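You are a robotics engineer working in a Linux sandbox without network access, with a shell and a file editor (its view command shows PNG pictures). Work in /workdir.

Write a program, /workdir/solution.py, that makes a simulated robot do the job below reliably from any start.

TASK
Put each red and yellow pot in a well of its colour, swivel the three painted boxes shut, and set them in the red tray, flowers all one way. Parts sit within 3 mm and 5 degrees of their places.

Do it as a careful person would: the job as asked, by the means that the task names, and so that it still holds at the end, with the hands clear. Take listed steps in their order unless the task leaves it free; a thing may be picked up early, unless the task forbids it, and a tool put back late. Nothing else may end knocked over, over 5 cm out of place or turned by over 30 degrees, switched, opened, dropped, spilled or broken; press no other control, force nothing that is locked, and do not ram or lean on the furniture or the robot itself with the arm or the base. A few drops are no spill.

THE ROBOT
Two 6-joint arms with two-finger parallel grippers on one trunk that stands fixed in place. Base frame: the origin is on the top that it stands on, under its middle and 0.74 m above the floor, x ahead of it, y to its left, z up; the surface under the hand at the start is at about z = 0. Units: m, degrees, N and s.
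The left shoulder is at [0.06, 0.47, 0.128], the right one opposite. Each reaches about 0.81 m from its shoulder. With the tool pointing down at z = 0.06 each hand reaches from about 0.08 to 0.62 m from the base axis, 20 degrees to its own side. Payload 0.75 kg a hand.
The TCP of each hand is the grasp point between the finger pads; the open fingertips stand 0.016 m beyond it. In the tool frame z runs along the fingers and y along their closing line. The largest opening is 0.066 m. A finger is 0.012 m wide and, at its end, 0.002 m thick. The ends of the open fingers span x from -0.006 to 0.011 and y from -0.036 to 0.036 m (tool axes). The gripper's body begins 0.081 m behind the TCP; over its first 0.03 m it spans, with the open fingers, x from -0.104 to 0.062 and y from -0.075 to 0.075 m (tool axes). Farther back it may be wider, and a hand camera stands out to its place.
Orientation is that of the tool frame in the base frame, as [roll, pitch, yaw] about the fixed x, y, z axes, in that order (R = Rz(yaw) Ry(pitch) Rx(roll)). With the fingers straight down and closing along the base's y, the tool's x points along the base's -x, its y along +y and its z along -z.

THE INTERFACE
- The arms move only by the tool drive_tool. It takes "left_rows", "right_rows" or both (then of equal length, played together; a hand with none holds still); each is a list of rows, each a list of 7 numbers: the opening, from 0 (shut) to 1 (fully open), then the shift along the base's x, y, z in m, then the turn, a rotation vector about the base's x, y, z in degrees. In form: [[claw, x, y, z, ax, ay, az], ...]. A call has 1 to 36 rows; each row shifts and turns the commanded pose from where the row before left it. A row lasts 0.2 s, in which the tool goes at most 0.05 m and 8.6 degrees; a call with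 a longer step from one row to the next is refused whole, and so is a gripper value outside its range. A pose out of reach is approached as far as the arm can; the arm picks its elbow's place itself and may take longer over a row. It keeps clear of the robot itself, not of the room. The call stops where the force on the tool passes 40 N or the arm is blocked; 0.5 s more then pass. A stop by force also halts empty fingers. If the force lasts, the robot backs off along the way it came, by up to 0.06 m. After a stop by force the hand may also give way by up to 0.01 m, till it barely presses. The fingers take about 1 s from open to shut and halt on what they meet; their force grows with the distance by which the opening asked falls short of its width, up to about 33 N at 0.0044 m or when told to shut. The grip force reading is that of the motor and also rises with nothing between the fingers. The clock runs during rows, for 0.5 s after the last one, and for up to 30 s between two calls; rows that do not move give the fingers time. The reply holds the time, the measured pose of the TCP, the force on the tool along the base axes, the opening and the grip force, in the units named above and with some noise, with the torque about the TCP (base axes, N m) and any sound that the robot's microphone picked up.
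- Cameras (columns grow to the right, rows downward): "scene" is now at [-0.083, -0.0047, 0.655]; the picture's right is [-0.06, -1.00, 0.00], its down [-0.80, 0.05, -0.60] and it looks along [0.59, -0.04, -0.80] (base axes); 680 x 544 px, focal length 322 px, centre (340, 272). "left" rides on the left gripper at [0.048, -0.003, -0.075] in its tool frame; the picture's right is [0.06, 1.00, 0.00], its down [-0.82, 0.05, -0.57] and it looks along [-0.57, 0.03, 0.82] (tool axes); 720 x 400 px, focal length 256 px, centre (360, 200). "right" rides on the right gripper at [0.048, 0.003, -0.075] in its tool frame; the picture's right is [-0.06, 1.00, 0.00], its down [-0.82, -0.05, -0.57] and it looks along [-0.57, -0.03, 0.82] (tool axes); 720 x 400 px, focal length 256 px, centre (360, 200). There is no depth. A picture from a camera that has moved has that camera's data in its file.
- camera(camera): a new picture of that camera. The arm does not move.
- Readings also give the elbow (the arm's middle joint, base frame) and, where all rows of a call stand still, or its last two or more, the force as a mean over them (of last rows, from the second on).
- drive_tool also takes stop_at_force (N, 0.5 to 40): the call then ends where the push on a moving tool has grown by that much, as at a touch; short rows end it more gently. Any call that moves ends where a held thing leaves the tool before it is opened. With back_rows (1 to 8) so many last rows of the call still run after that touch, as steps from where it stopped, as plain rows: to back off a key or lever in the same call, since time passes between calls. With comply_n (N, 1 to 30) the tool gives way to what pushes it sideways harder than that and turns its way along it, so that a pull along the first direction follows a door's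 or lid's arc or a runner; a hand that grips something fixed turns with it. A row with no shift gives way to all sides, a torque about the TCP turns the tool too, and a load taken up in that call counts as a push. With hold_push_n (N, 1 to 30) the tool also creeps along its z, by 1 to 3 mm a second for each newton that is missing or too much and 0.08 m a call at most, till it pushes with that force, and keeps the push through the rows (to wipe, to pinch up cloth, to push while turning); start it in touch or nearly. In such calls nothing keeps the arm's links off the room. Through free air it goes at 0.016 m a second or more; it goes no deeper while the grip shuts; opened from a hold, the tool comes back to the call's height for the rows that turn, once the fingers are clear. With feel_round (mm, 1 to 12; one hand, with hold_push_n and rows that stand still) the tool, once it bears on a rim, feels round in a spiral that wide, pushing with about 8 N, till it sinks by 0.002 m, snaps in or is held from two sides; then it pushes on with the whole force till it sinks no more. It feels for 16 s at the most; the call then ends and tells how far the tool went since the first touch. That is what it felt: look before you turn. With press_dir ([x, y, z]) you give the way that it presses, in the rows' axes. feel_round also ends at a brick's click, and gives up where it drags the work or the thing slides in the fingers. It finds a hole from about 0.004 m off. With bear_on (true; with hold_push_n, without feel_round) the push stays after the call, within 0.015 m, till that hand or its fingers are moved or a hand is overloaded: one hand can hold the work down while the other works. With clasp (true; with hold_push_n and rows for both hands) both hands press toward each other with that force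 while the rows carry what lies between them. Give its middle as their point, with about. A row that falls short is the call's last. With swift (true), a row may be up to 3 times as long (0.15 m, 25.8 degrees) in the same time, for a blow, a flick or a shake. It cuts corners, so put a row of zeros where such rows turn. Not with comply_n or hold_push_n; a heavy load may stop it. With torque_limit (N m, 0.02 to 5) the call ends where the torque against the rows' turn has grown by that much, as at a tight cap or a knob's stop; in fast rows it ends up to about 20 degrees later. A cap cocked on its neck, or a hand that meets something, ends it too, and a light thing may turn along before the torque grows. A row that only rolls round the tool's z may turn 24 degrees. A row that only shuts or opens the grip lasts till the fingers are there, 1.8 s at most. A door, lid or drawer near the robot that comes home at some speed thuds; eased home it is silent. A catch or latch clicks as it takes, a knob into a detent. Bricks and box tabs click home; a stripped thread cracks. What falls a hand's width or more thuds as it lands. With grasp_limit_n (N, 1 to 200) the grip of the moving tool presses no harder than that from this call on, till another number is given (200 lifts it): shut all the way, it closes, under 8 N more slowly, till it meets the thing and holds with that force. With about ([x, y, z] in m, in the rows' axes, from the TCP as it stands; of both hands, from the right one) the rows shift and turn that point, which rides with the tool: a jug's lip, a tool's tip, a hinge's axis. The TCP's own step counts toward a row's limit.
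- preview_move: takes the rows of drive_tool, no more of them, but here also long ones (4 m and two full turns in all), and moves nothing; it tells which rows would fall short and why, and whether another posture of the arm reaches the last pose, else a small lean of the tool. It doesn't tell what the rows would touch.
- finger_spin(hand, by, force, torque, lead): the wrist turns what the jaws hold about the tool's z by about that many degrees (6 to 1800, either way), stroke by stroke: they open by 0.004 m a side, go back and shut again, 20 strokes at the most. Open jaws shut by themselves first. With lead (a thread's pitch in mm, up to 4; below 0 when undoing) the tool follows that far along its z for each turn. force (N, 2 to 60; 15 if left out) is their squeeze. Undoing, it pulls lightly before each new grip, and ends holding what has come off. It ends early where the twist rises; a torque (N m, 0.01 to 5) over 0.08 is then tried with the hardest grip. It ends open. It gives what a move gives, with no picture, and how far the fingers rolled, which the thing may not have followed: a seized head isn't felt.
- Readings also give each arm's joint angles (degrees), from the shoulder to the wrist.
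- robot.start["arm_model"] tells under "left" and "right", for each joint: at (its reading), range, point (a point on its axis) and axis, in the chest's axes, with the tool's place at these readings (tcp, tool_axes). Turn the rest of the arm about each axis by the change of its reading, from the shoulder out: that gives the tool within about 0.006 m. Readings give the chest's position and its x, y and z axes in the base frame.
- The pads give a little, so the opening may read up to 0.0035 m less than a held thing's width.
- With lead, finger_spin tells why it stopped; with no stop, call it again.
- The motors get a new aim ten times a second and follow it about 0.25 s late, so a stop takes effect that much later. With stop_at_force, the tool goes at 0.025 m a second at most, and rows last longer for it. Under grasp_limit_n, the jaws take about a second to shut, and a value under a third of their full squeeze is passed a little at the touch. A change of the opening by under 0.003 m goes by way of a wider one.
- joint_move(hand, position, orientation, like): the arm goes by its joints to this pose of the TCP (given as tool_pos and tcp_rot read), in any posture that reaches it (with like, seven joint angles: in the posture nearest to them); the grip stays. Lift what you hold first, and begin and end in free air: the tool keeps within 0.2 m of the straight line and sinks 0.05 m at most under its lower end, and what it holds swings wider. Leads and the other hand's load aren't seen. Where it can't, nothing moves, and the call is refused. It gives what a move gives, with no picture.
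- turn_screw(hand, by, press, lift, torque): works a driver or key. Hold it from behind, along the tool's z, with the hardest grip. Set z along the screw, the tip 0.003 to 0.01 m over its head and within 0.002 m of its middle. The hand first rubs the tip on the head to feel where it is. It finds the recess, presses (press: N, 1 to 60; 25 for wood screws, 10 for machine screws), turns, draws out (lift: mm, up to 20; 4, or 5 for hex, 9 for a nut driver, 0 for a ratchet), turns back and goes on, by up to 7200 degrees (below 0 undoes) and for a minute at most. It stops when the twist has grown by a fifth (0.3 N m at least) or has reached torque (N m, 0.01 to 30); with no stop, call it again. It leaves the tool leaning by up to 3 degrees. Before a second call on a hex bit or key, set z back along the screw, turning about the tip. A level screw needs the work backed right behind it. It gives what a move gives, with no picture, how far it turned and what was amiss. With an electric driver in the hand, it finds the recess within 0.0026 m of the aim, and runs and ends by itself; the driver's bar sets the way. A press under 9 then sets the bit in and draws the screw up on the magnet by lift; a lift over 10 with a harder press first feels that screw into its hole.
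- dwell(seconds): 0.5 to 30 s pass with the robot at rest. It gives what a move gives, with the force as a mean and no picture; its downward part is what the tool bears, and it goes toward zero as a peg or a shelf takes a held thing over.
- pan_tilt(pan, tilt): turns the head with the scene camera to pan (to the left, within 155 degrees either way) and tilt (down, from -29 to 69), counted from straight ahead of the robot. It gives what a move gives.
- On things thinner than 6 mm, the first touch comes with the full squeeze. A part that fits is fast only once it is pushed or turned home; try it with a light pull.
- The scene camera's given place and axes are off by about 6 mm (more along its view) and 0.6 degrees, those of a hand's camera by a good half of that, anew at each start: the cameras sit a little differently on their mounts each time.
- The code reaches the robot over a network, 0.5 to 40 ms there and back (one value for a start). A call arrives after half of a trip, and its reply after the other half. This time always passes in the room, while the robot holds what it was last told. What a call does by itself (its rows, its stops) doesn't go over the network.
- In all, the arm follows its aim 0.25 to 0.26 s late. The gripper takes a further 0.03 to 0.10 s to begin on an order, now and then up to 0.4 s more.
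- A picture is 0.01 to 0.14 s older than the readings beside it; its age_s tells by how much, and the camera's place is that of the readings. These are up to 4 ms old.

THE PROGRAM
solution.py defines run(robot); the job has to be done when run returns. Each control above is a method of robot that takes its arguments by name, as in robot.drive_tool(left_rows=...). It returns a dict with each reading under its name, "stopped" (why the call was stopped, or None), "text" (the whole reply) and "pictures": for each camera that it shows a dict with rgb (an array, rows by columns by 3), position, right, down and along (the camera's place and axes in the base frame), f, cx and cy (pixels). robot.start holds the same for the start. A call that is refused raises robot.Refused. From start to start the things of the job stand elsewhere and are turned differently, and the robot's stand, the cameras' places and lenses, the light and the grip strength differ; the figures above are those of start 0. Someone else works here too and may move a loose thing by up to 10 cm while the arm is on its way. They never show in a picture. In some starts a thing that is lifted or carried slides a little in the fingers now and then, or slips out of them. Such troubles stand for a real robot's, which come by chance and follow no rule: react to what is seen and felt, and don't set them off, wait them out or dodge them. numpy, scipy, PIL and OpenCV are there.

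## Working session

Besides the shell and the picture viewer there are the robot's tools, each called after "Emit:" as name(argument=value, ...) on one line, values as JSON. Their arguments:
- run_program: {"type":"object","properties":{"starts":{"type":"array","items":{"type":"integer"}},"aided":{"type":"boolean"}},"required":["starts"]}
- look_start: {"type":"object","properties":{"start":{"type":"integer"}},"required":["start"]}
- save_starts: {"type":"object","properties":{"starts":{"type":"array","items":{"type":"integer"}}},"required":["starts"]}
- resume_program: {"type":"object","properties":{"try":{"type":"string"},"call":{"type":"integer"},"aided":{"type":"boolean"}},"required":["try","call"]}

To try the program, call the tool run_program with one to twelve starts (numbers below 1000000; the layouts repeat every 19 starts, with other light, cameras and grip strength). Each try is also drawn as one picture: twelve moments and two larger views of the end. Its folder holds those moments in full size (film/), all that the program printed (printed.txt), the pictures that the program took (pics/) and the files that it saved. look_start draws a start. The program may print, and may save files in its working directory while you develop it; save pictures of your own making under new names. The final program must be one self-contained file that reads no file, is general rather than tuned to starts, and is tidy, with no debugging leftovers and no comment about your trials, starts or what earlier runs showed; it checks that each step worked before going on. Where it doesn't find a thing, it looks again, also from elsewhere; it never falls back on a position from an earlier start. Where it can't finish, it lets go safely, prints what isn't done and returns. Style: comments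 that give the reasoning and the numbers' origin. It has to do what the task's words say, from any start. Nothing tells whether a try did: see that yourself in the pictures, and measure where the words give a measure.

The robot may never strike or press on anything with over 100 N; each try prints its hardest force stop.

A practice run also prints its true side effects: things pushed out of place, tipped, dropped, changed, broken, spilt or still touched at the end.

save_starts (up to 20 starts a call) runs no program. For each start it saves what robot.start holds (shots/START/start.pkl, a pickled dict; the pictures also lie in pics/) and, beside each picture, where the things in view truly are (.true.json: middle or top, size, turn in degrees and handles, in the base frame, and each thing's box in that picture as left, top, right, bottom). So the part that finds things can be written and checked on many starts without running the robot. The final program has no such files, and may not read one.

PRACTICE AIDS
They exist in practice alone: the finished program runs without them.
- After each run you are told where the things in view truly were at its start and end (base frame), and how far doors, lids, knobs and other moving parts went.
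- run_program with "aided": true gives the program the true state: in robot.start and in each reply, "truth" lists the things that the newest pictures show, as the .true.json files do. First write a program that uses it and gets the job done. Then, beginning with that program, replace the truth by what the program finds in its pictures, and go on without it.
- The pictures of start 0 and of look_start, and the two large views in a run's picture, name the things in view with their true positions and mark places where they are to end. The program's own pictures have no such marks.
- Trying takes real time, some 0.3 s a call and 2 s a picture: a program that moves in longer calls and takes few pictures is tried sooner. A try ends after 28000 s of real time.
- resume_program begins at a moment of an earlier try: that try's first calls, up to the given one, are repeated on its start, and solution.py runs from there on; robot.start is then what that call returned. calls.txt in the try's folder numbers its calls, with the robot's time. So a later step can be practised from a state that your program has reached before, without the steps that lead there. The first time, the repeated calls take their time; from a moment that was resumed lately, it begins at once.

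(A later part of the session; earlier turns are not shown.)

```bash
cd /workdir/dev; cat plan.py job.py
```

```text
# ---- Planning ----

HOVER = 0.06            # the first look is from this far above a grip, where a whole box is in view
SPARE = 0.018           # of the reach, since the scene camera misplaces things by up to 15 mm
SHUT = np.radians(2.0)  # a lid counts as shut within this; the task allows 5 degrees
YAWS = np.radians(np.arange(0, 360, 15))
# Where the closed fingers bear on an opened lid: 75 mm from the pivot, at the lid's middle height.
PUSH = np.array([0.030, BOX_HALF[1] + 0.007, 0.030])


class Grip:
    """How a hand takes a thing: the point that its axis passes through, its yaw from the thing's, its lean,
    its opening on the way down, and its lean on letting go. Grips of one family carry the thing alike."""

    def __init__(self, point, yaw, lean, opening, cost, family, release=None):
        self.point, self.yaw, self.lean, self.opening = np.array(point), yaw, np.radians(lean), opening
        self.release = self.lean if release is None else np.radians(release)
        self.cost, self.family = cost + 0.012 * abs(lean), family

    def pose(self, thing, lean=None):
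        R = attitude(thing.yaw + self.yaw, self.lean if lean is None else lean)
        return thing.world(self.point) + 0.0035 * R[:, 2], R        # the pads reach past the point


# A pot is held round its belly, from any side. A box is held across its width, above the tray's rim
# and best a little toward the camera, which then sees the near end and the tray beyond it.
POT_GRIPS = [Grip((0, 0, POT_H / 2), yaw, lean, opening, cost, lean)
             for yaw in YAWS for lean in (0, 12, 24, 34) for opening, cost in ((0.048, 0.0), (0.041, 0.25))]
# To turn a pot, the hand leans both ways as far as its body stays 20 mm clear of the table. A lying pot
# rights itself from 30 degrees on, so a smaller lean will do where room is short.
INVERTED_GRIPS = [Grip((0, 0, POT_H / 2), yaw, lean, 0.048, 0.0, (yaw, lean), release)
                  for yaw in YAWS for lean, release in ((-35, 50), (46, -38))]
LYING_GRIPS = [Grip((0, 0, POT_R), yaw, lean, 0.052, cost, (yaw, lean), release)
               for yaw, lean, release, cost in ((0.0, -38, 46, 0.0), (0.0, -15, 46, 0.5),
                                                (np.pi, 50, -35, 0.0), (np.pi, 25, -35, 0.5))]
BOX_GRIPS = [Grip((x * np.cos(yaw), 0, z), yaw, lean, opening, a + b + c, (yaw, lean))
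             for yaw in (0.0, np.pi) for lean in (0, 10, -10, 20, -20, 32, -32)
             for x, a in ((-0.014, 0.0), (0.0, 0.1), (0.014, 0.15), (-0.028, 0.3))
             for z, b in ((0.0175, 0.0), (0.0235, 0.3)) for opening, c in ((0.063, 0.0), (0.056, 0.2))]


class Move:
    """An arm takes a thing to a target, which may be given relative to an anchor: a box or the tray."""

    def __init__(self, merit, arm, thing, grip, target, anchor):
        self.merit, self.arm, self.thing, self.grip, self.target, self.anchor = merit, arm, thing, grip, target, anchor


def push_path(box, yaw, lean):
    """Poses of the closed fingers, from beside the lid round its arc. The box turns along by
    about a seventh of the way, so the arc goes on beyond shut."""
    R = attitude(yaw, lean)
    angles = np.linspace(box.lid, -0.08 - 0.07 * box.lid, 4 + int(box.lid / 0.11))
    points = [swivel(PUSH + [0, 0.012, 0], box.lid)] + [swivel(PUSH, angle) for angle in angles]
    return [(box.world(point) + 0.008 * R[:, 2], R) for point in points]


def tipping_path(box, side, yaw):
    """Poses of the open hand, whose one finger bears on a toppled box's lid 9 mm under the top. It follows the arc
    about the bottom's edge, so that the box does not slide, to well past the 34 degrees from which the box falls."""
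    touch = np.array([0.0, side * LID_TOP, TOPPLED_TOP - 0.009])
    points = [touch + [0.0, side * 0.008, 0.0]] + [turn([side * a, 0, 0]) @ touch for a in np.radians(range(0, 60, 4))]
    return [(box.world(point - [0.0, side * (LID_TOP + FULL_OPENING) / 2, 0.0]), attitude(yaw)) for point in points]


def sweep(lid):
    """Points that a lid and the fingers behind it pass through in shutting."""
    rim = np.array([(0.052, -0.025), (0.052, 0.0), (0.052, 0.025), (0.0, 0.025), (0.03, 0.05)])
    rim = np.c_[rim, np.full(len(rim), BOX_TOP + 0.003)]
    return np.vstack([swivel(rim, angle) for angle in np.linspace(-0.3, lid, 3 + int(max(lid, 0) / 0.2))])


class Planner:
    """Chooses the hand, grip and places that leave the most room."""

    def __init__(self, table, arms):
        self.table, self.arms = table, arms
        self.snags = []         # (arm, pose) where a step failed; a new try keeps away from them
        self.stuck = False      # with no other way left, steps are tried that may well fail

    def merits(self, arm, poses, openings, blocks, spare=SPARE):
        """1 for a pose with room and reach to spare, less for tight ones, minus infinity for impossible ones."""
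        tips, turns = np.array([p for p, _ in poses]), np.array([R for _, R in poses])
        yaws = np.arctan2(-turns[:, 0, 1], turns[:, 1, 1])
        twist = np.abs(wrap(yaws - arm.polar(tips)[0]))
        stretch = arm.stretch(tips + HOVER * UP, turns)
        possible = (stretch < STRETCH - spare) & (twist < 2.75)
        room = np.zeros(len(poses))
        if possible.any():
            hands = np.array([hand_points(opening) for opening in np.broadcast_to(openings, len(poses))[possible]])
            hands = tips[possible, None] + hands @ turns[possible].transpose(0, 2, 1)
            room[possible] = self.table.room(hands, blocks).min(1)
        merit = np.minimum(room / 0.014, 1.0) - 8 * np.maximum(stretch - 0.55, 0) - 0.04 * twist
        for other, (tip, R) in self.snags:
            if other is arm:
                near = np.linalg.norm((tips - tip)[:, :2], axis=1) < 0.04
                merit -= 0.4 * (near & (np.abs(wrap(yaws - heading(R))) < 0.4))
        return np.where(room > 0.003, merit, -np.inf)

    @staticmethod
    def first_reachable(arm, merits, poses):
        """The best pose that the arm reaches with its wrist well bent, so that it gets there without flipping over."""
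        for k in np.argsort(-merits)[:12]:
            if merits[k] == -np.inf:
                break
            angles = [arm.solve(pose) for pose in (poses[k], arm.above(poses[k], HOVER))]
            if all(q is not None and abs(q[3]) < 1.3 and q[4] > 0.35 for q in angles):
                return k
        return None

    def grips(self, arm, thing, grips=None):
        """The best grip of each family, with its merit."""
        grips = grips or (POT_GRIPS if thing.round else BOX_GRIPS)
        poses = [grip.pose(thing) for grip in grips]
        blocks = self.table.blocks([thing, self.table.tray] if thing.on_tray else [thing])
        spare = -0.006 if self.stuck else SPARE      # down at the grip the arm is stretched 12 mm less than above it
        merits = self.merits(arm, poses, [grip.opening for grip in grips], blocks, spare)
        merits -= [grip.cost for grip in grips]
        best = []
        for family in dict.fromkeys(grip.family for grip in grips):
            k = self.first_reachable(arm, np.where([grip.family == family for grip in grips], merits, -np.inf), poses)
            if k is not None:
                best.append((merits[k], grips[k]))
        return best

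    def roll_with(self, arm, grip, known, seen):
        """The jaws cannot square a box that is rolled by much, so the hand rolls with it as far as there is room."""
        axis, (tip, R) = rz(seen.yaw)[:, 0], grip.pose(seen)
        for share in (1.0, 0.5):
            roll = turn(share * (seen.tilt @ axis) * axis)
            poses = [(tip, roll @ R)]
            if self.first_reachable(arm, self.merits(arm, poses, grip.opening, self.table.blocks([known])), poses) == 0:
                return roll
        return np.eye(3)

    def move(self, arm, thing, grips, targets, anchor=None):
        """The best move to one of the targets, given as (cost, the thing as it shall stand), or None."""
        blocks = self.table.blocks([thing, anchor]) + (anchor.blocks()[1:] if anchor else [])
        best = None
        for merit, grip in sorted(grips, key=lambda pair: -pair[0]) if targets else []:
            if best and best.merit >= merit + 1:
                break
            poses = [grip.pose(target, grip.release) for _, target in targets]
            merits = merit + self.merits(arm, poses, thing.width + 0.007, blocks) - [cost for cost, _ in targets]
            k = self.first_reachable(arm, merits, poses)
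            if k is not None and (best is None or merits[k] > best.merit):
                best = Move(merits[k], arm, thing, grip, targets[k][1], anchor)
        return best

    def into_well(self, arm, pot, grips, box):
        """The pot's foot, which stands 5 mm out of the fingers, ends 2.5 mm down the well. The camera sees
        the box best along its length."""
        mouth = box.well(pot.colour, BOX_TOP - 0.0025)
        moves = []
        for merit, grip in grips:
            targets = [(0.15 * abs(np.sin(yaw)), pot.moved(mouth, box.yaw + yaw - grip.yaw)) for yaw in YAWS]
            moves.append(self.move(arm, pot, [(merit, grip)], targets, box))
        return best_of(moves)

    def into_box(self, arm, box, point, outward):
        """The best rotation in which the closed fingers reach a point in a well, or None. Their flat ends
        should lie along the outward direction, so that they span the pot's rim."""
        turns = list(itertools.product(YAWS, np.radians([0, 12, 24])))
        poses = [(point, attitude(yaw, lean)) for yaw, lean in turns]
        merits = self.merits(arm, poses, 0.0, self.table.blocks([box]) + box.blocks()[1:])
        k = self.first_reachable(arm, merits - [lean + 0.4 * abs(np.sin(yaw - outward)) for yaw, lean in turns], poses)
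        return None if k is None else poses[k][1]

    def into_pocket(self, arm, box, grips):
        """The middle pocket comes first, as on the leaflet; the first box sets the flowers' direction."""
        tray = self.table.tray
        placed = [other for other in self.table.boxes if other is not box and other.pocket is not None]
        yaws = [yaw for yaw in (tray.yaw, tray.yaw + np.pi)
                if all(np.cos(yaw - other.yaw) > 0 for other in placed if other.seated)]
        free = [index for index in range(3) if all(other.pocket != index for other in placed)]
        targets = [(0.0 if index == 1 else 0.3, box.moved(tray.pocket(index), yaw)) for index in free for yaw in yaws]
        return self.move(arm, box, grips, targets, tray)

    def free_places(self, thing, arms, near=None, wanted=0.05, vacate=False):
        """Free places for a thing within easy reach of these arms, as targets, the best first.
        Unless it is to vacate its present place, that counts as free too."""
        blocks = self.table.blocks([] if vacate else [thing])
        low, high = (self.table.room(CELLS + z * UP, blocks) for z in (0.0, BOX_TOP + 0.003))
        spots = CELLS[::4, ::4].reshape(-1, 3)
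        reach = np.array([arm.polar(spots)[1] for arm in arms])
        # Ahead of the shoulders and between them, where the parked arms hide nothing, and well in from the edge.
        good = (spots[:, 0] > 0.07) & (np.abs(spots[:, 1]) < SHOULDER[1]) & (self.table.inland[cell_of(spots)] > 0.08)
        good &= (reach.max(0) < 0.565) & (reach.min(0) > 0.2)
        spots, reach = spots[good], reach.max(0)[good]
        near = thing.at if near is None else near
        yaws = [0.0] if thing.round else thing.yaw + YAWS
        costs = []
        for yaw in yaws:
            room = low[cell_of(spots[:, None] + thing.skin() @ rz(yaw).T)].min(1)
            if thing.lid > 0.2:
                room = np.minimum(room, 0.012 + high[cell_of(spots[:, None] + sweep(thing.lid) @ rz(yaw).T)].min(1)
                                  + 1.0 * (not thing.filled[RED] or not thing.filled[YELLOW]))
            costs.append(np.where(room > 0.018, 25 * np.maximum(wanted - room, 0) + np.linalg.norm(spots - near, axis=1)
                                  + 6 * np.maximum(reach - 0.51, 0) + 0.05 * abs(wrap(yaw - thing.yaw)), np.inf))
        costs, places = np.array(costs), []
        while len(places) < 40 and costs.min() < np.inf:
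            row, k = np.unravel_index(costs.argmin(), costs.shape)
            places.append((costs[row, k], thing.moved(spots[k], yaws[row])))
            alike = np.abs(wrap(np.array(yaws) - yaws[row])) < 0.3
            costs[np.ix_(alike, np.linalg.norm(spots - spots[k], axis=1) < 0.025)] = np.inf
        return places

    def aside(self, thing, usable=lambda arm, place: True, **wishes):
        """A move to a free place that passes the test for some arm: the same one or, failing that, the other.
        With None for the place, the test tells whether that arm can use any place at all.
        The wishes are those of free_places."""
        grips = {arm: self.grips(arm, thing) for arm in self.arms}
        for hand_over in (False, True):
            moves = []
            for arm in (arm for arm in self.arms if grips[arm]):
                taker = self.arms[1 - self.arms.index(arm)] if hand_over else arm
                if not usable(taker, None):
                    continue
                for cost, place in self.free_places(thing, {arm, taker}, **wishes):
                    turns = [(cost, place.moved(place.at, yaw)) for yaw in YAWS] if thing.round else [(cost, place)]
                    move = self.move(arm, thing, grips[arm], turns)
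                    if move and self.supposing(thing, place, lambda: usable(taker, place)):
                        moves.append(move)
                        if sum(other.arm is arm for other in moves) >= 3:
                            break
            if moves:
                return best_of(moves)
        return None

    def turn_up(self, arm, pot):
        """A quarter turn that ends at a roomy place, where the next one can start."""
        grips = self.grips(arm, pot, LYING_GRIPS if pot.quarters == 1 else INVERTED_GRIPS)
        grips = sorted(grips, key=lambda pair: -pair[0])[:4]
        targets = [(cost, Pot(place.at, pot.colour, pot.quarters - 1, yaw))
                   for cost, place in self.free_places(pot, [arm], wanted=0.09)[:8] for yaw in YAWS] if grips else []
        return self.move(arm, pot, grips, targets)

    def look_down(self, thing, height):
        """The best (arm, pose) with the fingertips at this height from which a box or the tray lies across
        the picture, above the fingers, or None."""
        options, across = [], np.sin if thing is self.table.tray else np.cos
        for arm in self.arms:
            bearing, radius = arm.polar(thing.at)
            tip = thing.at + height * UP - max(radius - 0.645 + height, 0.0) * rz(bearing)[:, 0]
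            turns = [(yaw, lean) for yaw in thing.yaw + YAWS[::2] for lean in (0.0, 0.25)]
            back = 0.4 * (height - 0.085)       # the camera looks ahead past the fingertips
            poses = [(tip - (back + 0.06 * lean) * rz(yaw)[:, 0], attitude(yaw, lean)) for yaw, lean in turns]
< truncated lines 248-270 >
...t None:
                options.append((merits[k], arm, poses[k]))
        return max(options, key=lambda option: option[0])[1:] if options else None

    def supposing(self, thing, place, question):
        """The answer to a question if the thing stood at that place."""
        things = self.table.pots if thing.round else self.table.boxes
        index = things.index(thing)
        things[index], place.pocket, place.on_tray = place, None, False
        try:
            return question()
        finally:
            things[index] = thing

    def push(self, arm, box):
        """The best (merit, arm, yaw, lean) to push a lid shut with, or None."""
        blocks = self.table.blocks([box])
        if self.table.room(box.world(sweep(box.lid)), blocks).min() < 0.008:
            return None
        yaws, options = arm.polar(box.at)[0] + np.radians([0, 45, -45, 90, -90, 135, -135]), []
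        for yaw, lean in itertools.product(yaws, np.radians([0, 15, 30])):
            path = push_path(box, yaw, lean)
            # The hand may sink by 5 mm as it pushes, and must not brush the tray then.
            poses = [raised(pose, -0.005) for pose in path[:1] + path[1::2] + path[-1:]]
            options.append((self.merits(arm, poses, 0.0, blocks).min() - 0.6 * lean, arm, yaw, lean, poses))
        for merit, arm, yaw, lean, poses in sorted(options, key=lambda option: -option[0])[:4]:
            if merit > -np.inf and all(arm.solve(pose) is not None for pose in poses):
                return merit, arm, yaw, lean
        return None

    def tipping(self, arm, box):
        """The best (merit, arm, yaw) to tip a toppled box over with, or None. On which side it has its lid
        shows only from close by, so it needs room to fall both ways."""
        blocks, options = self.table.blocks([box]), []
        landings = [along(rectangle(TOPPLED_HALF + [0.0, out], 0.0), 0.016)[0] for out in (0.02, TOPPLED_TOP)]
        if self.table.room(box.world(np.vstack(landings)), blocks).min() < 0.008:
            return None
        for yaw in (box.yaw, box.yaw + np.pi):
            poses = [pose for side in (-1, 1) for pose in tipping_path(box, side, yaw)[::5]]
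            merit = self.merits(arm, poses, FULL_OPENING, blocks).min()
            if merit > -np.inf and all(arm.solve(pose) is not None for pose in poses):
                options.append((merit, arm, yaw))
        return max(options, key=lambda option: option[0], default=None)


def best_of(moves):
    return max(filter(None, moves), key=lambda move: move.merit, default=None)
# ---- The job ----

HEAD_POSES = [dict(pan=pan, tilt=tilt) for pan, tilt in ((0, 55), (12, 60), (-12, 60), (0, 48))]
PATIENCE = 30           # rounds in a row without progress; a search, a hand-over and a retry take half as many
HUNTS = 8               # close looks for a missing pot, before the pots in sight get their turn


class Job(Hands):
    """Surveys the table, does the next step, and so on: pots first, then the lids, then the tray."""

    def __init__(self, robot):
        super().__init__(robot)
        self.hunts, self.looks = 0, 0       # close looks and turns of the head that were in vain
        self.uncovered = []                 # where boxes were put that have been lifted off their hiding places

    def draw_back(self):
        for arm in self.arms:
            self.put_back(arm)
            if arm.setbacks >= 4:       # with no progress between them, a wrong fit may have spoilt its calibration
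                arm.forget()
            self.park(arm)
        self.origin = None

    def survey(self):
        picture = self.robot.camera(camera="scene")["pictures"]["scene"]
        view = View(picture)
        self.table.survey(view)
        dev_survey(view, self.table, picture)  # DEV

    def calibrate(self, arm):
        """Looks at a level box or the tray, with the wrist turned different ways, teach the arm's errors."""
        level = [box for box in self.table.boxes if not (box.on_tray or self.table.near_mishap(box))]
        thing = min(level + [self.table.tray], key=lambda thing: abs(arm.polar(thing.at)[1] - 0.35))
        bearing, radius = arm.polar(thing.at)
        tip = thing.at + 0.075 * UP - max(radius - 0.53, 0.0) * rz(bearing)[:, 0]
        arm.claw = FULL_OPENING
        for twist in (-0.8, 0.8):
            pose = tip, attitude(bearing + twist)
            if self.planner.merits(arm, [pose], FULL_OPENING, self.table.blocks())[0] > 0:
                self.travel(arm, pose)
                self.first_sight(arm, thing)
        arm.calibrated = True
        log("error", np.degrees(arm.error[:6]), arm.error[6:9] * 1000, np.degrees(arm.error[9:]))  # DEV

    def hunt_step(self):
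        """A hidden pot could be knocked over, so it is sought before anything is moved."""
        table = self.table
        if all(table.missing(colour) <= 0 for colour in WELL_X):
            self.hunts = 0
            return None
        while self.hunts < HUNTS:
            spot = table.hiding_place()
            if spot is None:
                break
            table.searched |= np.linalg.norm(CELLS - spot, axis=2) < 0.02
            look = self.planner.look_at(spot)
            if look:
                self.hunts += 1
                return self.hunt, spot, *look
        return None

    def uncover_step(self):
        """An open lid can hide a whole pot from every side. So each box is carried off once, the one first
        round which the cameras have seen least."""
        table = self.table
        if all(table.missing(colour) <= 0 for colour in WELL_X):
            return None
        unseen = CELLS[table.unswept & ~table.searched]
        for box in sorted(table.boxes, key=lambda box: -(gap_to(box.blocks()[1:], unseen) < 0.02).sum()):
            move = box.clear_of(self.uncovered, 0.04) and self.planner.aside(box, vacate=True)
            if move:
                self.uncovered.append(move.target)
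                return self.carry_aside, move
        return None

    def pot_step(self):
        """Right a toppled pot, make room, or fill the well that is easiest to fill."""
        table, planner = self.table, self.planner
        pots = [pot for pot in table.pots if table.wanted(pot.colour)]
        for pot in (pot for pot in pots if pot.quarters):
            move = best_of(planner.turn_up(arm, pot) for arm in self.arms)
            if move:
                return self.turn_up, move
            move = planner.aside(pot)
            if move:
                return self.carry_aside, move
        pots = [pot for pot in pots if not pot.quarters]
        grips = {(arm, pot): planner.grips(arm, pot) for arm in self.arms for pot in pots}
        empty = {colour: [box for box in table.boxes if not box.filled[colour]] for colour in WELL_X}

        def fills(arm, pot, grips):
            return best_of(planner.into_well(arm, pot, grips, box) for box in empty[pot.colour])

        # A box that leaves the fingers no room beside a pot is moved first, while it is still empty.
        for pot in pots:
            if max((merit for arm in self.arms for merit, _ in grips[arm, pot]), default=-1) < 0.1:
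                box = min(table.boxes, key=lambda box: gap_to(box.blocks(), pot.at))
                move = gap_to(box.blocks(), pot.at) < 0.045 and planner.aside(box)
                if move:
                    return self.carry_aside, move
        moves = []
        for (arm, pot), options in grips.items():
            move = fills(arm, pot, options)
            if move:
                # A pot that only this arm reaches goes first; that spares handing it over later.
                move.merit += 0.5 * (not all(grips[other, pot] for other in self.arms))
                moves.append(move)
        if moves:
            return self.fill, best_of(moves)
        # No arm can both take a pot and reach an empty well: hand the pot over, or else bring a box nearer.
        for pot in sorted(pots, key=lambda pot: abs(pot.at[1])):
            move = planner.aside(pot, lambda arm, place: fills(
                arm, pot, [(1.0, POT_GRIPS[0])] if place is None else planner.grips(arm, place)))
            if move:
                return self.carry_aside, move
        for box in (box for boxes in empty.values() for box in boxes):
            move = pots and planner.aside(box)
            if move and move.target.apart(box) > 0.02:
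                return self.carry_aside, move
        return None

    def lid_step(self):
        """Shut the lid with the most room, or carry a box to where it stands level and its lid has room."""
        boxes = [box for box in self.table.boxes if not box.shut]
        pushes = [(push, box) for box in boxes if self.planner.stuck or not box.on_tray
                  for push in (self.planner.push(arm, box) for arm in self.arms) if push]
        if pushes:
            push, box = max(pushes, key=lambda pair: pair[0][0])
            return self.shut, box, *push[1:]
        for box in boxes:
            move = self.planner.aside(box, lambda arm, place: place is None or self.planner.push(arm, place))
            if move:
                return self.carry_aside, move
        return None

    def righting_step(self, box):
        """Tip a toppled box over, or carry it to where it has room for that."""
        planner = self.planner
        ways = list(filter(None, (planner.tipping(arm, box) for arm in self.arms)))
        if ways:
            return self.tip_over, box, *max(ways, key=lambda way: way[0])[1:]
        move = planner.aside(box, lambda arm, place: place is None or planner.tipping(arm, place), wanted=0.08)
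        return move and (self.carry_aside, move)

    def tray_step(self):
        """Check the tray after each box, seat the next one, or hand it over to the arm that can."""
        planner = self.planner
        unconfirmed = any(box.pocket is not None and not box.confirmed for box in self.table.boxes)
        look = unconfirmed and planner.look_down(self.table.tray, 0.13)     # from there the whole tray is in view
        if look:
            return self.look_over, *look
        boxes = [box for box in self.table.boxes if not box.seated]
        boxes = [box for box in boxes if box.on_tray] or boxes      # one that lies on the tray is in the others' way
        move = best_of(planner.into_pocket(arm, box, planner.grips(arm, box)) for box in boxes for arm in self.arms)

        def seats(least, arm, place):
            there = place and planner.into_pocket(arm, place, planner.grips(arm, place))
            return place is None or (there and there.merit > least)

        # A move at the end of an arm's reach is the last resort. The new place has to promise clearly more
        # than is asked of it afterwards, or the box would be carried to and fro.
        for least in (0.3, -np.inf):
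            if move and move.merit > least:
                return self.seat, move
            for box in boxes:
                aside = planner.aside(box, functools.partial(seats, least + 0.4))
                if aside:
                    return self.carry_aside, aside
        return None

    def undone(self):
        """What is left of the job, as (count, words)."""
        table = self.table
        boxes = table.boxes + table.unseen
        counts = [(table.wanted(colour), COLOUR_NAME[colour] + " pot(s) not in a well") for colour in WELL_X]
        counts += [(3 - sum(box.shut for box in boxes), "lid(s) not shut"),
                   (3 - sum(box.seated for box in table.boxes), "box(es) not in the tray")]
        return [item for item in counts if item[0]]

    def next_step(self):
        """The step to take now, as (method, its arguments), or None."""
        table = self.table
        if len(table.boxes) < 3 or table.tray is None:
            return None
        for arm in self.arms:
            if not arm.calibrated:
                return self.calibrate, arm
        for box in table.boxes:
            if box.toppled:
                return self.righting_step(box)
            look = not box.checked and self.planner.look_down(box, 0.085)
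            if look:
                return self.look_into, box, *look
        if any(table.wanted(colour) for colour in WELL_X):
            return self.hunt_step() or self.pot_step() or self.uncover_step()
        if not all(box.shut for box in table.boxes):
            return self.lid_step()
        return self.tray_step()

    def search_anew(self):
        self.hunts = 0
        self.table.searched[:] = False

    def look_elsewhere(self):
        """Something is not found, or no way to it: turn the head, and look into the wells and corners again."""
        self.looks += 1
        self.robot.pan_tilt(**HEAD_POSES[self.looks % len(HEAD_POSES)])
        self.search_anew()
        if any(self.table.wanted(colour) for colour in WELL_X):
            for box in self.table.boxes:
                box.checked = False
        log("LOOK ELSEWHERE", self.undone())  # DEV

    def note_setback(self, trouble):
        print("Setback:", trouble)
        log("TROUBLE", trouble, "" if isinstance(trouble, Trouble) else __import__("traceback").format_exc())  # DEV
        if self.bound_for:
            arm = self.bound_for[0]
            arm.setbacks += 1
            self.planner.snags.append(self.bound_for)
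            if self.origin and not arm.load:        # what it had taken may now lie anywhere near
                self.table.mishaps.append(arm.pose()[0] * [1, 1, 0])
                self.search_anew()

    def work(self):
        """Round after round, until nothing is left to do or nothing helps."""
        least, idle = np.inf, 0
        self.robot.pan_tilt(**HEAD_POSES[0])
        while idle < PATIENCE + 3:      # the last rounds serve only to let go and draw back
            idle += 1
            try:
                self.draw_back()
                self.survey()
                left = sum(count for count, _ in self.undone())
                if left < least:
                    least, idle, self.looks = left, 0, 0
                    for arm in self.arms:
                        arm.setbacks = 0
                if idle >= PATIENCE or self.looks >= 2 * len(HEAD_POSES):
                    return
                self.planner.stuck = self.looks > 0
                step = self.next_step()
                if step:
                    dev_step(step)  # DEV
                    step[0](*step[1:])
                elif left:
                    self.look_elsewhere()
                else:
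                    return
            except Exception as trouble:    # whatever it was, the next round sets the load down and looks afresh
                self.note_setback(trouble)


def run(robot):
    dev_start(robot)  # DEV
    job = Job(robot)
    job.work()
    undone = ["%d %s" % item for item in job.undone()]
    print("Not done: " + "; ".join(undone) if undone else "Done.")
```

```bash
cd /workdir/dev; cat table.py head.py debug.py; cat exp_topple.py
```

```text
# ---- What is known of the table ----

SHOULDER = (0.06, 0.47)     # of the left arm, from the task; the right one is opposite


def robot_blocks():
    """The head's pole with its foot, and each arm's turret with its plate, as the cameras show them."""
    def post(x, y, radius, top):
        return np.array([x, y, 0.0]), 0.0, np.zeros(2), radius, top

    turrets = [post(SHOULDER[0], side * SHOULDER[1], radius, top)
               for side in (-1, 1) for radius, top in ((0.115, 0.016), (0.1, 0.19))]
    return [post(0, 0, 0.052, 0.06), post(0, 0, 0.035, 1.0)] + turrets


class Table:
    """Where the things of the job stand, and how much room the others leave, as the scene camera last saw it."""

    def __init__(self):
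        self.boxes, self.pots, self.tray = [], [], None
        self.unseen = []            # boxes that are known but were not found this time
        self.doubtful = []          # blobs that may be partly hidden pots
        self.spotted = []           # pots that a hand's camera found and the scene camera may not see
        self.upset = []             # pots that a hand's camera found not to stand upright
        self.mishaps = []           # places where a load was lost or put down in an unknown way
        self.strangers = None       # the doubtful blobs of the first survey
        self.searched = np.zeros(CELLS.shape[:2], bool)     # cells that a hand's camera has searched for pots
        self.clear = np.ones((1, len(MAP_X), len(MAP_Y)), np.float32)       # distance from clutter, layer by layer
        self.allowed = None         # cells where a part of the job can stand
        self.unswept = None         # cells where the scene camera cannot rule a pot out
        self.inland = None          # distance of each cell from the table's edge

    def things(self):
        return self.boxes + self.pots + ([self.tray] if self.tray else [])

    def wanted(self, colour):
        """How many wells of this colour are still empty."""
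        return 3 - sum(box.filled[colour] for box in self.boxes + self.unseen)

    def note(self, pot, seen):
        """Keep in mind how a close look showed a pot to lie; None if it has been taken away."""
        self.upset = [other for other in self.upset if other.apart(pot) > 0.02]
        if seen and seen.quarters:
            self.upset.append(seen.moved(pot.at))

    def near_mishap(self, thing):
        return any(np.linalg.norm(place - thing.at) < 0.25 for place in self.mishaps)

    def forms(self, thing):
        """The thing and, if it is a shut box that may have been dropped, the other way in which it can lie."""
        if not (thing in self.boxes and thing.shut and not thing.seated and self.near_mishap(thing)):
            return [thing]
        other = (Box if thing.toppled else ToppledBox)(thing.at, thing.yaw).succeed(thing)
        other.on_tray = thing.on_tray
        return [thing, other]

    def lid_in_doubt(self, thing):
        """Only a box that is wide open can't be mistaken, or one that was seen shut and has not fallen since."""
        if thing not in self.boxes or thing.seated or thing.toppled:
            return False
        return self.near_mishap(thing) if thing.shut else thing.lid < LID_OPEN - 2 * AJAR

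    def guises(self, thing):
        """Other ways in which a thing may lie at its place. The lamp's nut and beads could pass for toppled pots,
        so these count only near a mishap, and not where something has stood from the start."""
        if thing.on_tray and not thing.toppled:
            return thing.rolled()
        if not (thing.round and self.near_mishap(thing) and thing.clear_of(self.strangers, 0.03)):
            return []
        return [Pot(thing.at, thing.colour, quarters) for quarters in (0, 2)] + [
            Pot(thing.at, thing.colour, 1, yaw) for yaw in np.radians(np.arange(0, 360, 22.5))]

    def survey(self, view):
        backdrop = find_backdrop(view)
        self.allowed = (distance_to(backdrop) > 0.012) & (gap_to(robot_blocks(), CELLS) > 0.005)
        self.survey_boxes(view, self.survey_tray(view))
        if self.tray:
            self.tray.hide_in(view, 1)
        self.survey_pots(view)
        if self.strangers is None:
            self.strangers = self.doubtful
        self.unswept = ~swept(view)
        for thing in self.things():
            thing.hide_in(view, 3)
        self.map_clutter(view, backdrop)

    def survey_tray(self, view):
        """Finds the tray, and returns the boxes that were left in its pockets and whose lids still show there."""
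        before, self.tray = self.tray, find_tray(view, self.allowed)
        if not (before and self.tray):
            return []
        self.tray.yaw = wrap(self.tray.yaw + np.pi * (np.cos(self.tray.yaw - before.yaw) < 0))
        lid = np.vstack([along(rectangle(BOX_HALF - inset, LID_TOP), 0.008)[0] for inset in (0.004, 0.010)])
        stayed = []
        for box in self.boxes:
            there = box.following(before, self.tray)
            shows = among(view.labels(view.project(there.world(lid))), PALE).mean() > 0.7
            if box.pocket is not None and box.shut and shows:
                stayed.append(box)
                box.at, box.yaw = there.at, there.yaw
        return stayed

    def survey_boxes(self, view, stayed):
        """Finds the other boxes: first with their lids as last seen, and failing that with lids at any angle."""
        for box in stayed:
            box.hide_in(view, 1)
        known, count = [box for box in self.boxes + self.unseen if box not in stayed], 3 - len(stayed)
        lids = {round(max(box.lid, 0.0) * 5) / 5 for box in known} or {LID_OPEN}
        found = find_boxes(view, self.allowed, lids, count, known) if count else []
        if len(found) < count or any(box.rating < 0.82 for box in found):
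            found = find_boxes(view, self.allowed, LIDS, count, known)
        # The lamp's marble base has a faint likeness to a box. So a faint one counts only where a box was or fell.
        found = [box for box in found
                 if box.rating > 0.75 or len(known) < count or self.near_mishap(box) or not box.clear_of(known, 0.15)]
        # What close looks have shown of a box goes over to the one found that has changed least from it.
        slots = known + [None] * (count - len(known))
        order = min(itertools.permutations(slots), key=lambda order: sum(
            0.2 if old is None else box.apart(old) + 0.05 * abs(box.lid - old.lid) for box, old in zip(found, order)))
        for k, old in enumerate(order[:len(found)]):
            if old:     # from afar a toppled box passes for an upright one beside its true place
                found[k] = old if old.toppled and old.apart(found[k]) < 0.03 else found[k].succeed(old)
        for box in found:
            box.hide_in(view, 1)
            self.relate(box)
        self.boxes, self.unseen = stayed + found, [old for old in order[len(found):] if old]

    def relate(self, box):
        """Notes whether a box lies on the tray, or in a pocket, which then places it better than the picture does.
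        One that has fallen beside the tray may lean on its rim by less than the picture can tell."""
        if self.tray is None:
            return
        gaps = gap_to(self.tray.blocks(), box.world(along(rectangle(BOX_HALF, 0.0), 0.004)[0]))
        box.on_tray = gaps.min() < (0.005 if self.near_mishap(box) else -0.008)
        if box.on_tray:
            box.at[2] = TRAY_TOP * (0.75 if np.median(gaps) < 0 else 0.25)
        for index in range(3):
            off = np.linalg.norm((self.tray.pocket(index) - box.at)[:2])
            if off < 0.012 and abs(np.sin(box.yaw - self.tray.yaw)) < 0.15:
                box.pocket, box.at = index, self.tray.pocket(index)
                box.yaw = wrap(self.tray.yaw + np.pi * (np.cos(box.yaw - self.tray.yaw) < 0))

    def survey_pots(self, view):
        """Finds the pots. One that only a hand's camera saw is kept until bare cloth shows at its place."""
        self.pots, self.doubtful = [], []
        self.spotted = [pot for pot in self.spotted
                        if (view.labels(view.project(pot.world(ring(0.008, POT_H / 2, 8)))) == TABLE).mean() < 0.7]
        for colour in WELL_X:
            blobs = find_pots(view, self.allowed, colour)
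            # The lamp's brass nut is the nearest look-alike, but it cannot match both a pot's disc and its outline.
            sure = [pot for pot in blobs if pot.rating > (0.75 if pot.rating + pot.share > 1.64 else 0.95)]
            sure += [pot for pot in self.spotted if pot.colour == colour and pot.clear_of(sure, 0.025)]
            for pot in sure:
                self.pots.append(next((other.moved(pot.at) for other in self.upset if pot.apart(other) < 0.02), pot))
            self.doubtful += [pot for pot in blobs if pot.clear_of(sure, 0.025)]

    def missing(self, colour):
        """How many pots of this colour are still to be found."""
        return self.wanted(colour) - sum(pot.colour == colour for pot in self.pots)

    def hiding_place(self):
        """The likeliest place that is left for a missing pot, or None: a blob of its colour or a patch of table that
        no camera has seen, best by a box or by a mishap."""
        bodies = [block for thing in self.things() for block in thing.blocks()[:1]] + robot_blocks()
        hidden = self.unswept & self.allowed & (gap_to(bodies, CELLS) > 0.013) & (self.clear[0] > 0.008)
        size = cv2.blur((hidden & ~self.searched).astype(np.float32), (7, 7))
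        for blob in self.doubtful:
            if self.missing(blob.colour) > 0:       # one that outrates the lamp's nut and beads comes first
                hidden[cell_of(blob.at)], size[cell_of(blob.at)] = True, blob.rating + (8 if blob.rating > 0.88 else 1)
        reach = np.hypot(CELLS[..., 0] - SHOULDER[0], np.abs(CELLS[..., 1]) - SHOULDER[1])
        suspects = self.boxes + [Pot(place, RED) for place in self.mishaps]
        away = gap_to([block for thing in suspects for block in thing.blocks()], CELLS)
        merit = np.where(hidden & ~self.searched & (size > 0.08) & (reach < 0.66) & (CELLS[..., 0] > 0.0),
                         size - 15 * np.maximum(away, 0), -np.inf)
        return CELLS[np.unravel_index(merit.argmax(), merit.shape)] if merit.max() > -np.inf else None

    def map_clutter(self, view, backdrop):
        """For each layer, the distance to whatever else hides the table. Such a thing may stand as tall as the
        picture allows, except that the leaflets lean back. Dark pixels are the robot itself or shadows."""
        def strange(z):
            return among(view.labels(view.project(CELLS + z * UP)), (OTHER, WOOD, RED, YELLOW, WHITE))

        cloth = np.argwhere(view.labels(view.project(CELLS)) == TABLE)[:, ::-1].astype(np.int32)
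        on_table = cv2.fillConvexPoly(np.zeros(backdrop.shape, np.uint8), cv2.convexHull(cloth), 1) > 0
        self.inland = distance_to(~on_table)
        solid = strange(0.0) & on_table & ~backdrop & (CELLS[..., 0] > 0.0) & (gap_to(robot_blocks(), CELLS) > 0.02)
        solid = cv2.morphologyEx(solid.astype(np.uint8), cv2.MORPH_OPEN, np.ones((3, 3), np.uint8)) > 0
        behind_foot = np.cumsum(backdrop, 0) * CELL
        layers = []
        for z in np.arange(0, 0.3, LEVEL):
            solid &= strange(z)
            layers.append(distance_to(solid | (backdrop & (behind_foot > LEAFLET_LEAN * z))))
        self.clear = np.minimum(np.array(layers + [np.ones_like(layers[0])]), 1.0)

    def blocks(self, without=()):
        return robot_blocks() + [block for thing in self.things() if thing not in without for block in thing.blocks()]

    def room(self, points, blocks):
        """Distance of each point from the nearest obstacle."""
        layer = np.clip(points[..., 2] / LEVEL, 0, len(self.clear) - 1).astype(int)
        return np.minimum(self.clear[(layer,) + cell_of(points)], gap_to(blocks, points))
import pickle, time
import os
np.set_printoptions(precision=1, suppress=True, linewidth=200)
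DEV = dict(n=0, t=0.0, f=None, im=None, cpu=time.process_time())
def log(*a):
    if DEV['f'] is None: DEV['f'] = open('log.txt', 'w')
    print('%5.0f' % DEV['t'], *a, file=DEV['f'], flush=True)
def dev_start(robot):
    os.makedirs('d', exist_ok=True)
    for name in ('drive_tool', 'dwell'):
        def wrapped(f=getattr(robot, name), **k):
            r = f(**k); DEV['t'] = r['t']; return r
        try: setattr(robot, name, wrapped)
        except Exception as e: print(e)
def dev_picture(arm, view, picture):
    DEV['n'] += 1; DEV['im'] = np.ascontiguousarray(picture['rgb'][..., ::-1]).copy(); DEV['name'] = 'd/%03d' % DEV['n']
    cv2.imwrite(DEV['name'] + '.jpg', DEV['im'])
    pickle.dump(dict(png=cv2.imencode('.png', picture['rgb'])[1], pic={k: v for k, v in picture.items() if k != 'rgb'}, place=view.place, axes=view.axes, side=arm.side, q=arm.q, error=arm.error, doubt=arm.doubt, opening=arm.opening, mount=arm.mount, optics=arm.optics,
                     hold=arm.hold if arm.load else None, load=arm.load and (arm.load.name, arm.load.lid)), open(DEV['name'] + '.pkl', 'wb'))
def dev_fit(name, view, edges, pose, fit, x):
    log('  fit #%d' % DEV['n'], name, 'share %.2f n %d' % (fit.share, fit.found), x)
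    R, t, lid = pose(fit.x)
    for kind, pts, w, ol in edges(view, R, t, lid):
        for u in view.pixel((swivel(pts, lid) if ol else pts) @ R.T + t):
            if np.abs(u).max() < 2000 and view.labels(u) != HIDDEN: cv2.circle(DEV['im'], tuple(int(v) for v in np.rint(u * 16)), 14, (255, 0, 255) if 'hold' in name else (255, 128, 0), -1, cv2.LINE_AA, 4)
    cv2.putText(DEV['im'], '#%d t%.0f' % (DEV['n'], DEV['t']), (125, 14), 0, 0.5, (255, 255, 255)); cv2.imwrite(DEV['name'] + '.jpg', DEV['im'])
def dev_survey(view, table, picture):
    DEV['n'] += 1; im = np.ascontiguousarray(picture['rgb'][..., ::-1]).copy()
    for z, c in ((0, (255, 0, 255)),):
        u = np.rint(view.project(CELLS[table.clear[z] == 0])).astype(int); u = u[(u[:, 0] >= 0) & (u[:, 0] < im.shape[1]) & (u[:, 1] >= 0) & (u[:, 1] < im.shape[0])]; im[u[:, 1], u[:, 0], 1] = 0
    for t in table.things() + table.doubtful:
        for s in t.solids():
            p = view.project(t.world(s)); cv2.polylines(im, [np.rint(p[hull(p)]).astype('i4')], True, (0, 0, 0) if t in table.doubtful else (255, 255, 0), 1)
    cv2.putText(im, '#%d t%.0f' % (DEV['n'], DEV['t']), (125, 180), 0, 0.5, (255, 0, 0)); cv2.imwrite('d/%03d.jpg' % DEV['n'], im)
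    pickle.dump(dict(png=cv2.imencode('.png', picture['rgb'])[1], pic={k: v for k, v in picture.items() if k != 'rgb'}, side='scene',
        boxes=[(b.at, b.yaw, b.lid, dict(b.filled), b.shut, b.seated) for b in table.boxes]), open('d/%03d.pkl' % DEV['n'], 'wb'))
    log('SURVEY #%d cpu %.0f' % (DEV['n'], time.process_time() - DEV['cpu']), ' '.join('%s(%.0f,%.0f%s|%.2f %.2f)' % (t.name[0], *t.at[:2] * 1000, '' if t.round else ',%.0f' % np.degrees(t.yaw) + (',l%.0f%s%s%s%s' % (np.degrees(t.lid), 'R' * int(t.filled[RED]), 'Y' * int(t.filled[YELLOW]), 'S' * int(t.shut), 'T' * int(t.seated)) if t.name == 'box' else ''), getattr(t, 'rating', 0), getattr(t, 'share', 0)) for t in table.things()))
def describe(step):
    m = step[1]
    if isinstance(m, Move): return '%s %s %s (%.0f,%.0f)->(%.0f,%.0f) merit %.2f grip x%.0f z%.0f yaw %.0f lean %.0f open %.0f' % (step[0].__name__, m.arm.side, m.thing.name, *m.thing.at[:2] * 1000, *m.target.at[:2] * 1000, m.merit, m.grip.point[0] * 1000, m.grip.point[2] * 1000, np.degrees(m.grip.yaw), np.degrees(m.grip.lean), m.grip.opening * 1000)
    return step[0].__name__ + ' ' + ' '.join(getattr(a, 'side', None) or (str(a.at[:2] * 1000) if hasattr(a, 'at') else str(np.round(a, 2)) if isinstance(a, (float, np.ndarray)) else '') for a in step[1:])
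def dev_step(step): log('STEP', describe(step))
SABOTAGE = {}
DEV['rng'] = np.random.default_rng(sum(map(ord, os.getcwd())) * 7919)
def dev_sabotage(arm, rows):
    """open the jaws for a moment in the middle of a carry"""
    kind = arm.load and ('pot' if arm.load.round else 'box')
    if not kind or len(rows) < 12 or (SABOTAGE.get('shut') and not arm.load.shut if kind == 'box' else False) or DEV['rng'].random() > SABOTAGE.get(kind, 0) or DEV.get('drops', 0) >= SABOTAGE.get('most', 3): return rows
    DEV['drops'] = DEV.get('drops', 0) + 1
    k = int(DEV['rng'].integers(int(len(rows) * SABOTAGE.get('from', 0)) or 2, len(rows) - 4)); rest = np.array(rows[k + 3:])
    log('SABOTAGE', kind, k, len(rows)); wide = min((arm.load.width + 0.012) / FULL_OPENING, 1.0)
    p, R = arm.chain.forward(arm.aim)
    for r in rest[::-1]: p, R = p - r[1:4], turn(-np.radians(r[4:])) @ R
    arm.aim = arm.chain.inverse(p, R, arm.aim)
    return rows[:k] + [[wide] + r[1:] for r in rows[k:k + 3]] + [[wide] + [0.0] * 6] * 2 + [[0.0] * 7]
OFFSET = 0.0
def dev_offset(arm):
    """let go of a pot off the well's middle"""
    if not OFFSET: return
    tip, R = arm.pose(); a = DEV['rng'].uniform(0, 2 * np.pi); d = DEV['rng'].uniform(0.7, 1.3) * OFFSET * np.array([np.cos(a), np.sin(a), 0.0])
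    arm.trim((tip + d / 2, R), 0.0005); arm.trim((tip + d, arm.pose()[1]), 0.0005); log('OFFSET', (arm.pose()[0] - tip) * 1000)
def dev_resume(robot, job):
    """after resume_program nothing is known of the wells"""
    job.survey()
    for box in job.table.boxes: box.checked = False


def run(robot):
    dev_start(robot)
    robot.start["pictures"] = {s: robot.camera(camera=s)["pictures"][s] for s in ("left", "right")}
    job = Job(robot)
    table = job.table
    for arm in job.arms: arm.parked = True
    table.tray = Tray([0.379, 0.127, 0.0], np.radians(-91))
    def full(at, yaw):
        b = Box(at, np.radians(yaw)); b.filled = {RED: True, YELLOW: True}; b.shut = True
        return b
    table.boxes = [full([0.379, 0.127, 0], 89), full([0.311, 0.127, 0], 89)]
    for b in table.boxes:
        table.relate(b); b.seated = b.confirmed = True
    table.unseen = [full([0.227, 0.002, 0], -27)]
    table.mishaps = [np.array([0.39, 0.056, 0.0])]
    job.work()
    undone = ["%d %s" % item for item in job.undone()]
    print("Not done: " + "; ".join(undone) if undone else "Done.")
```

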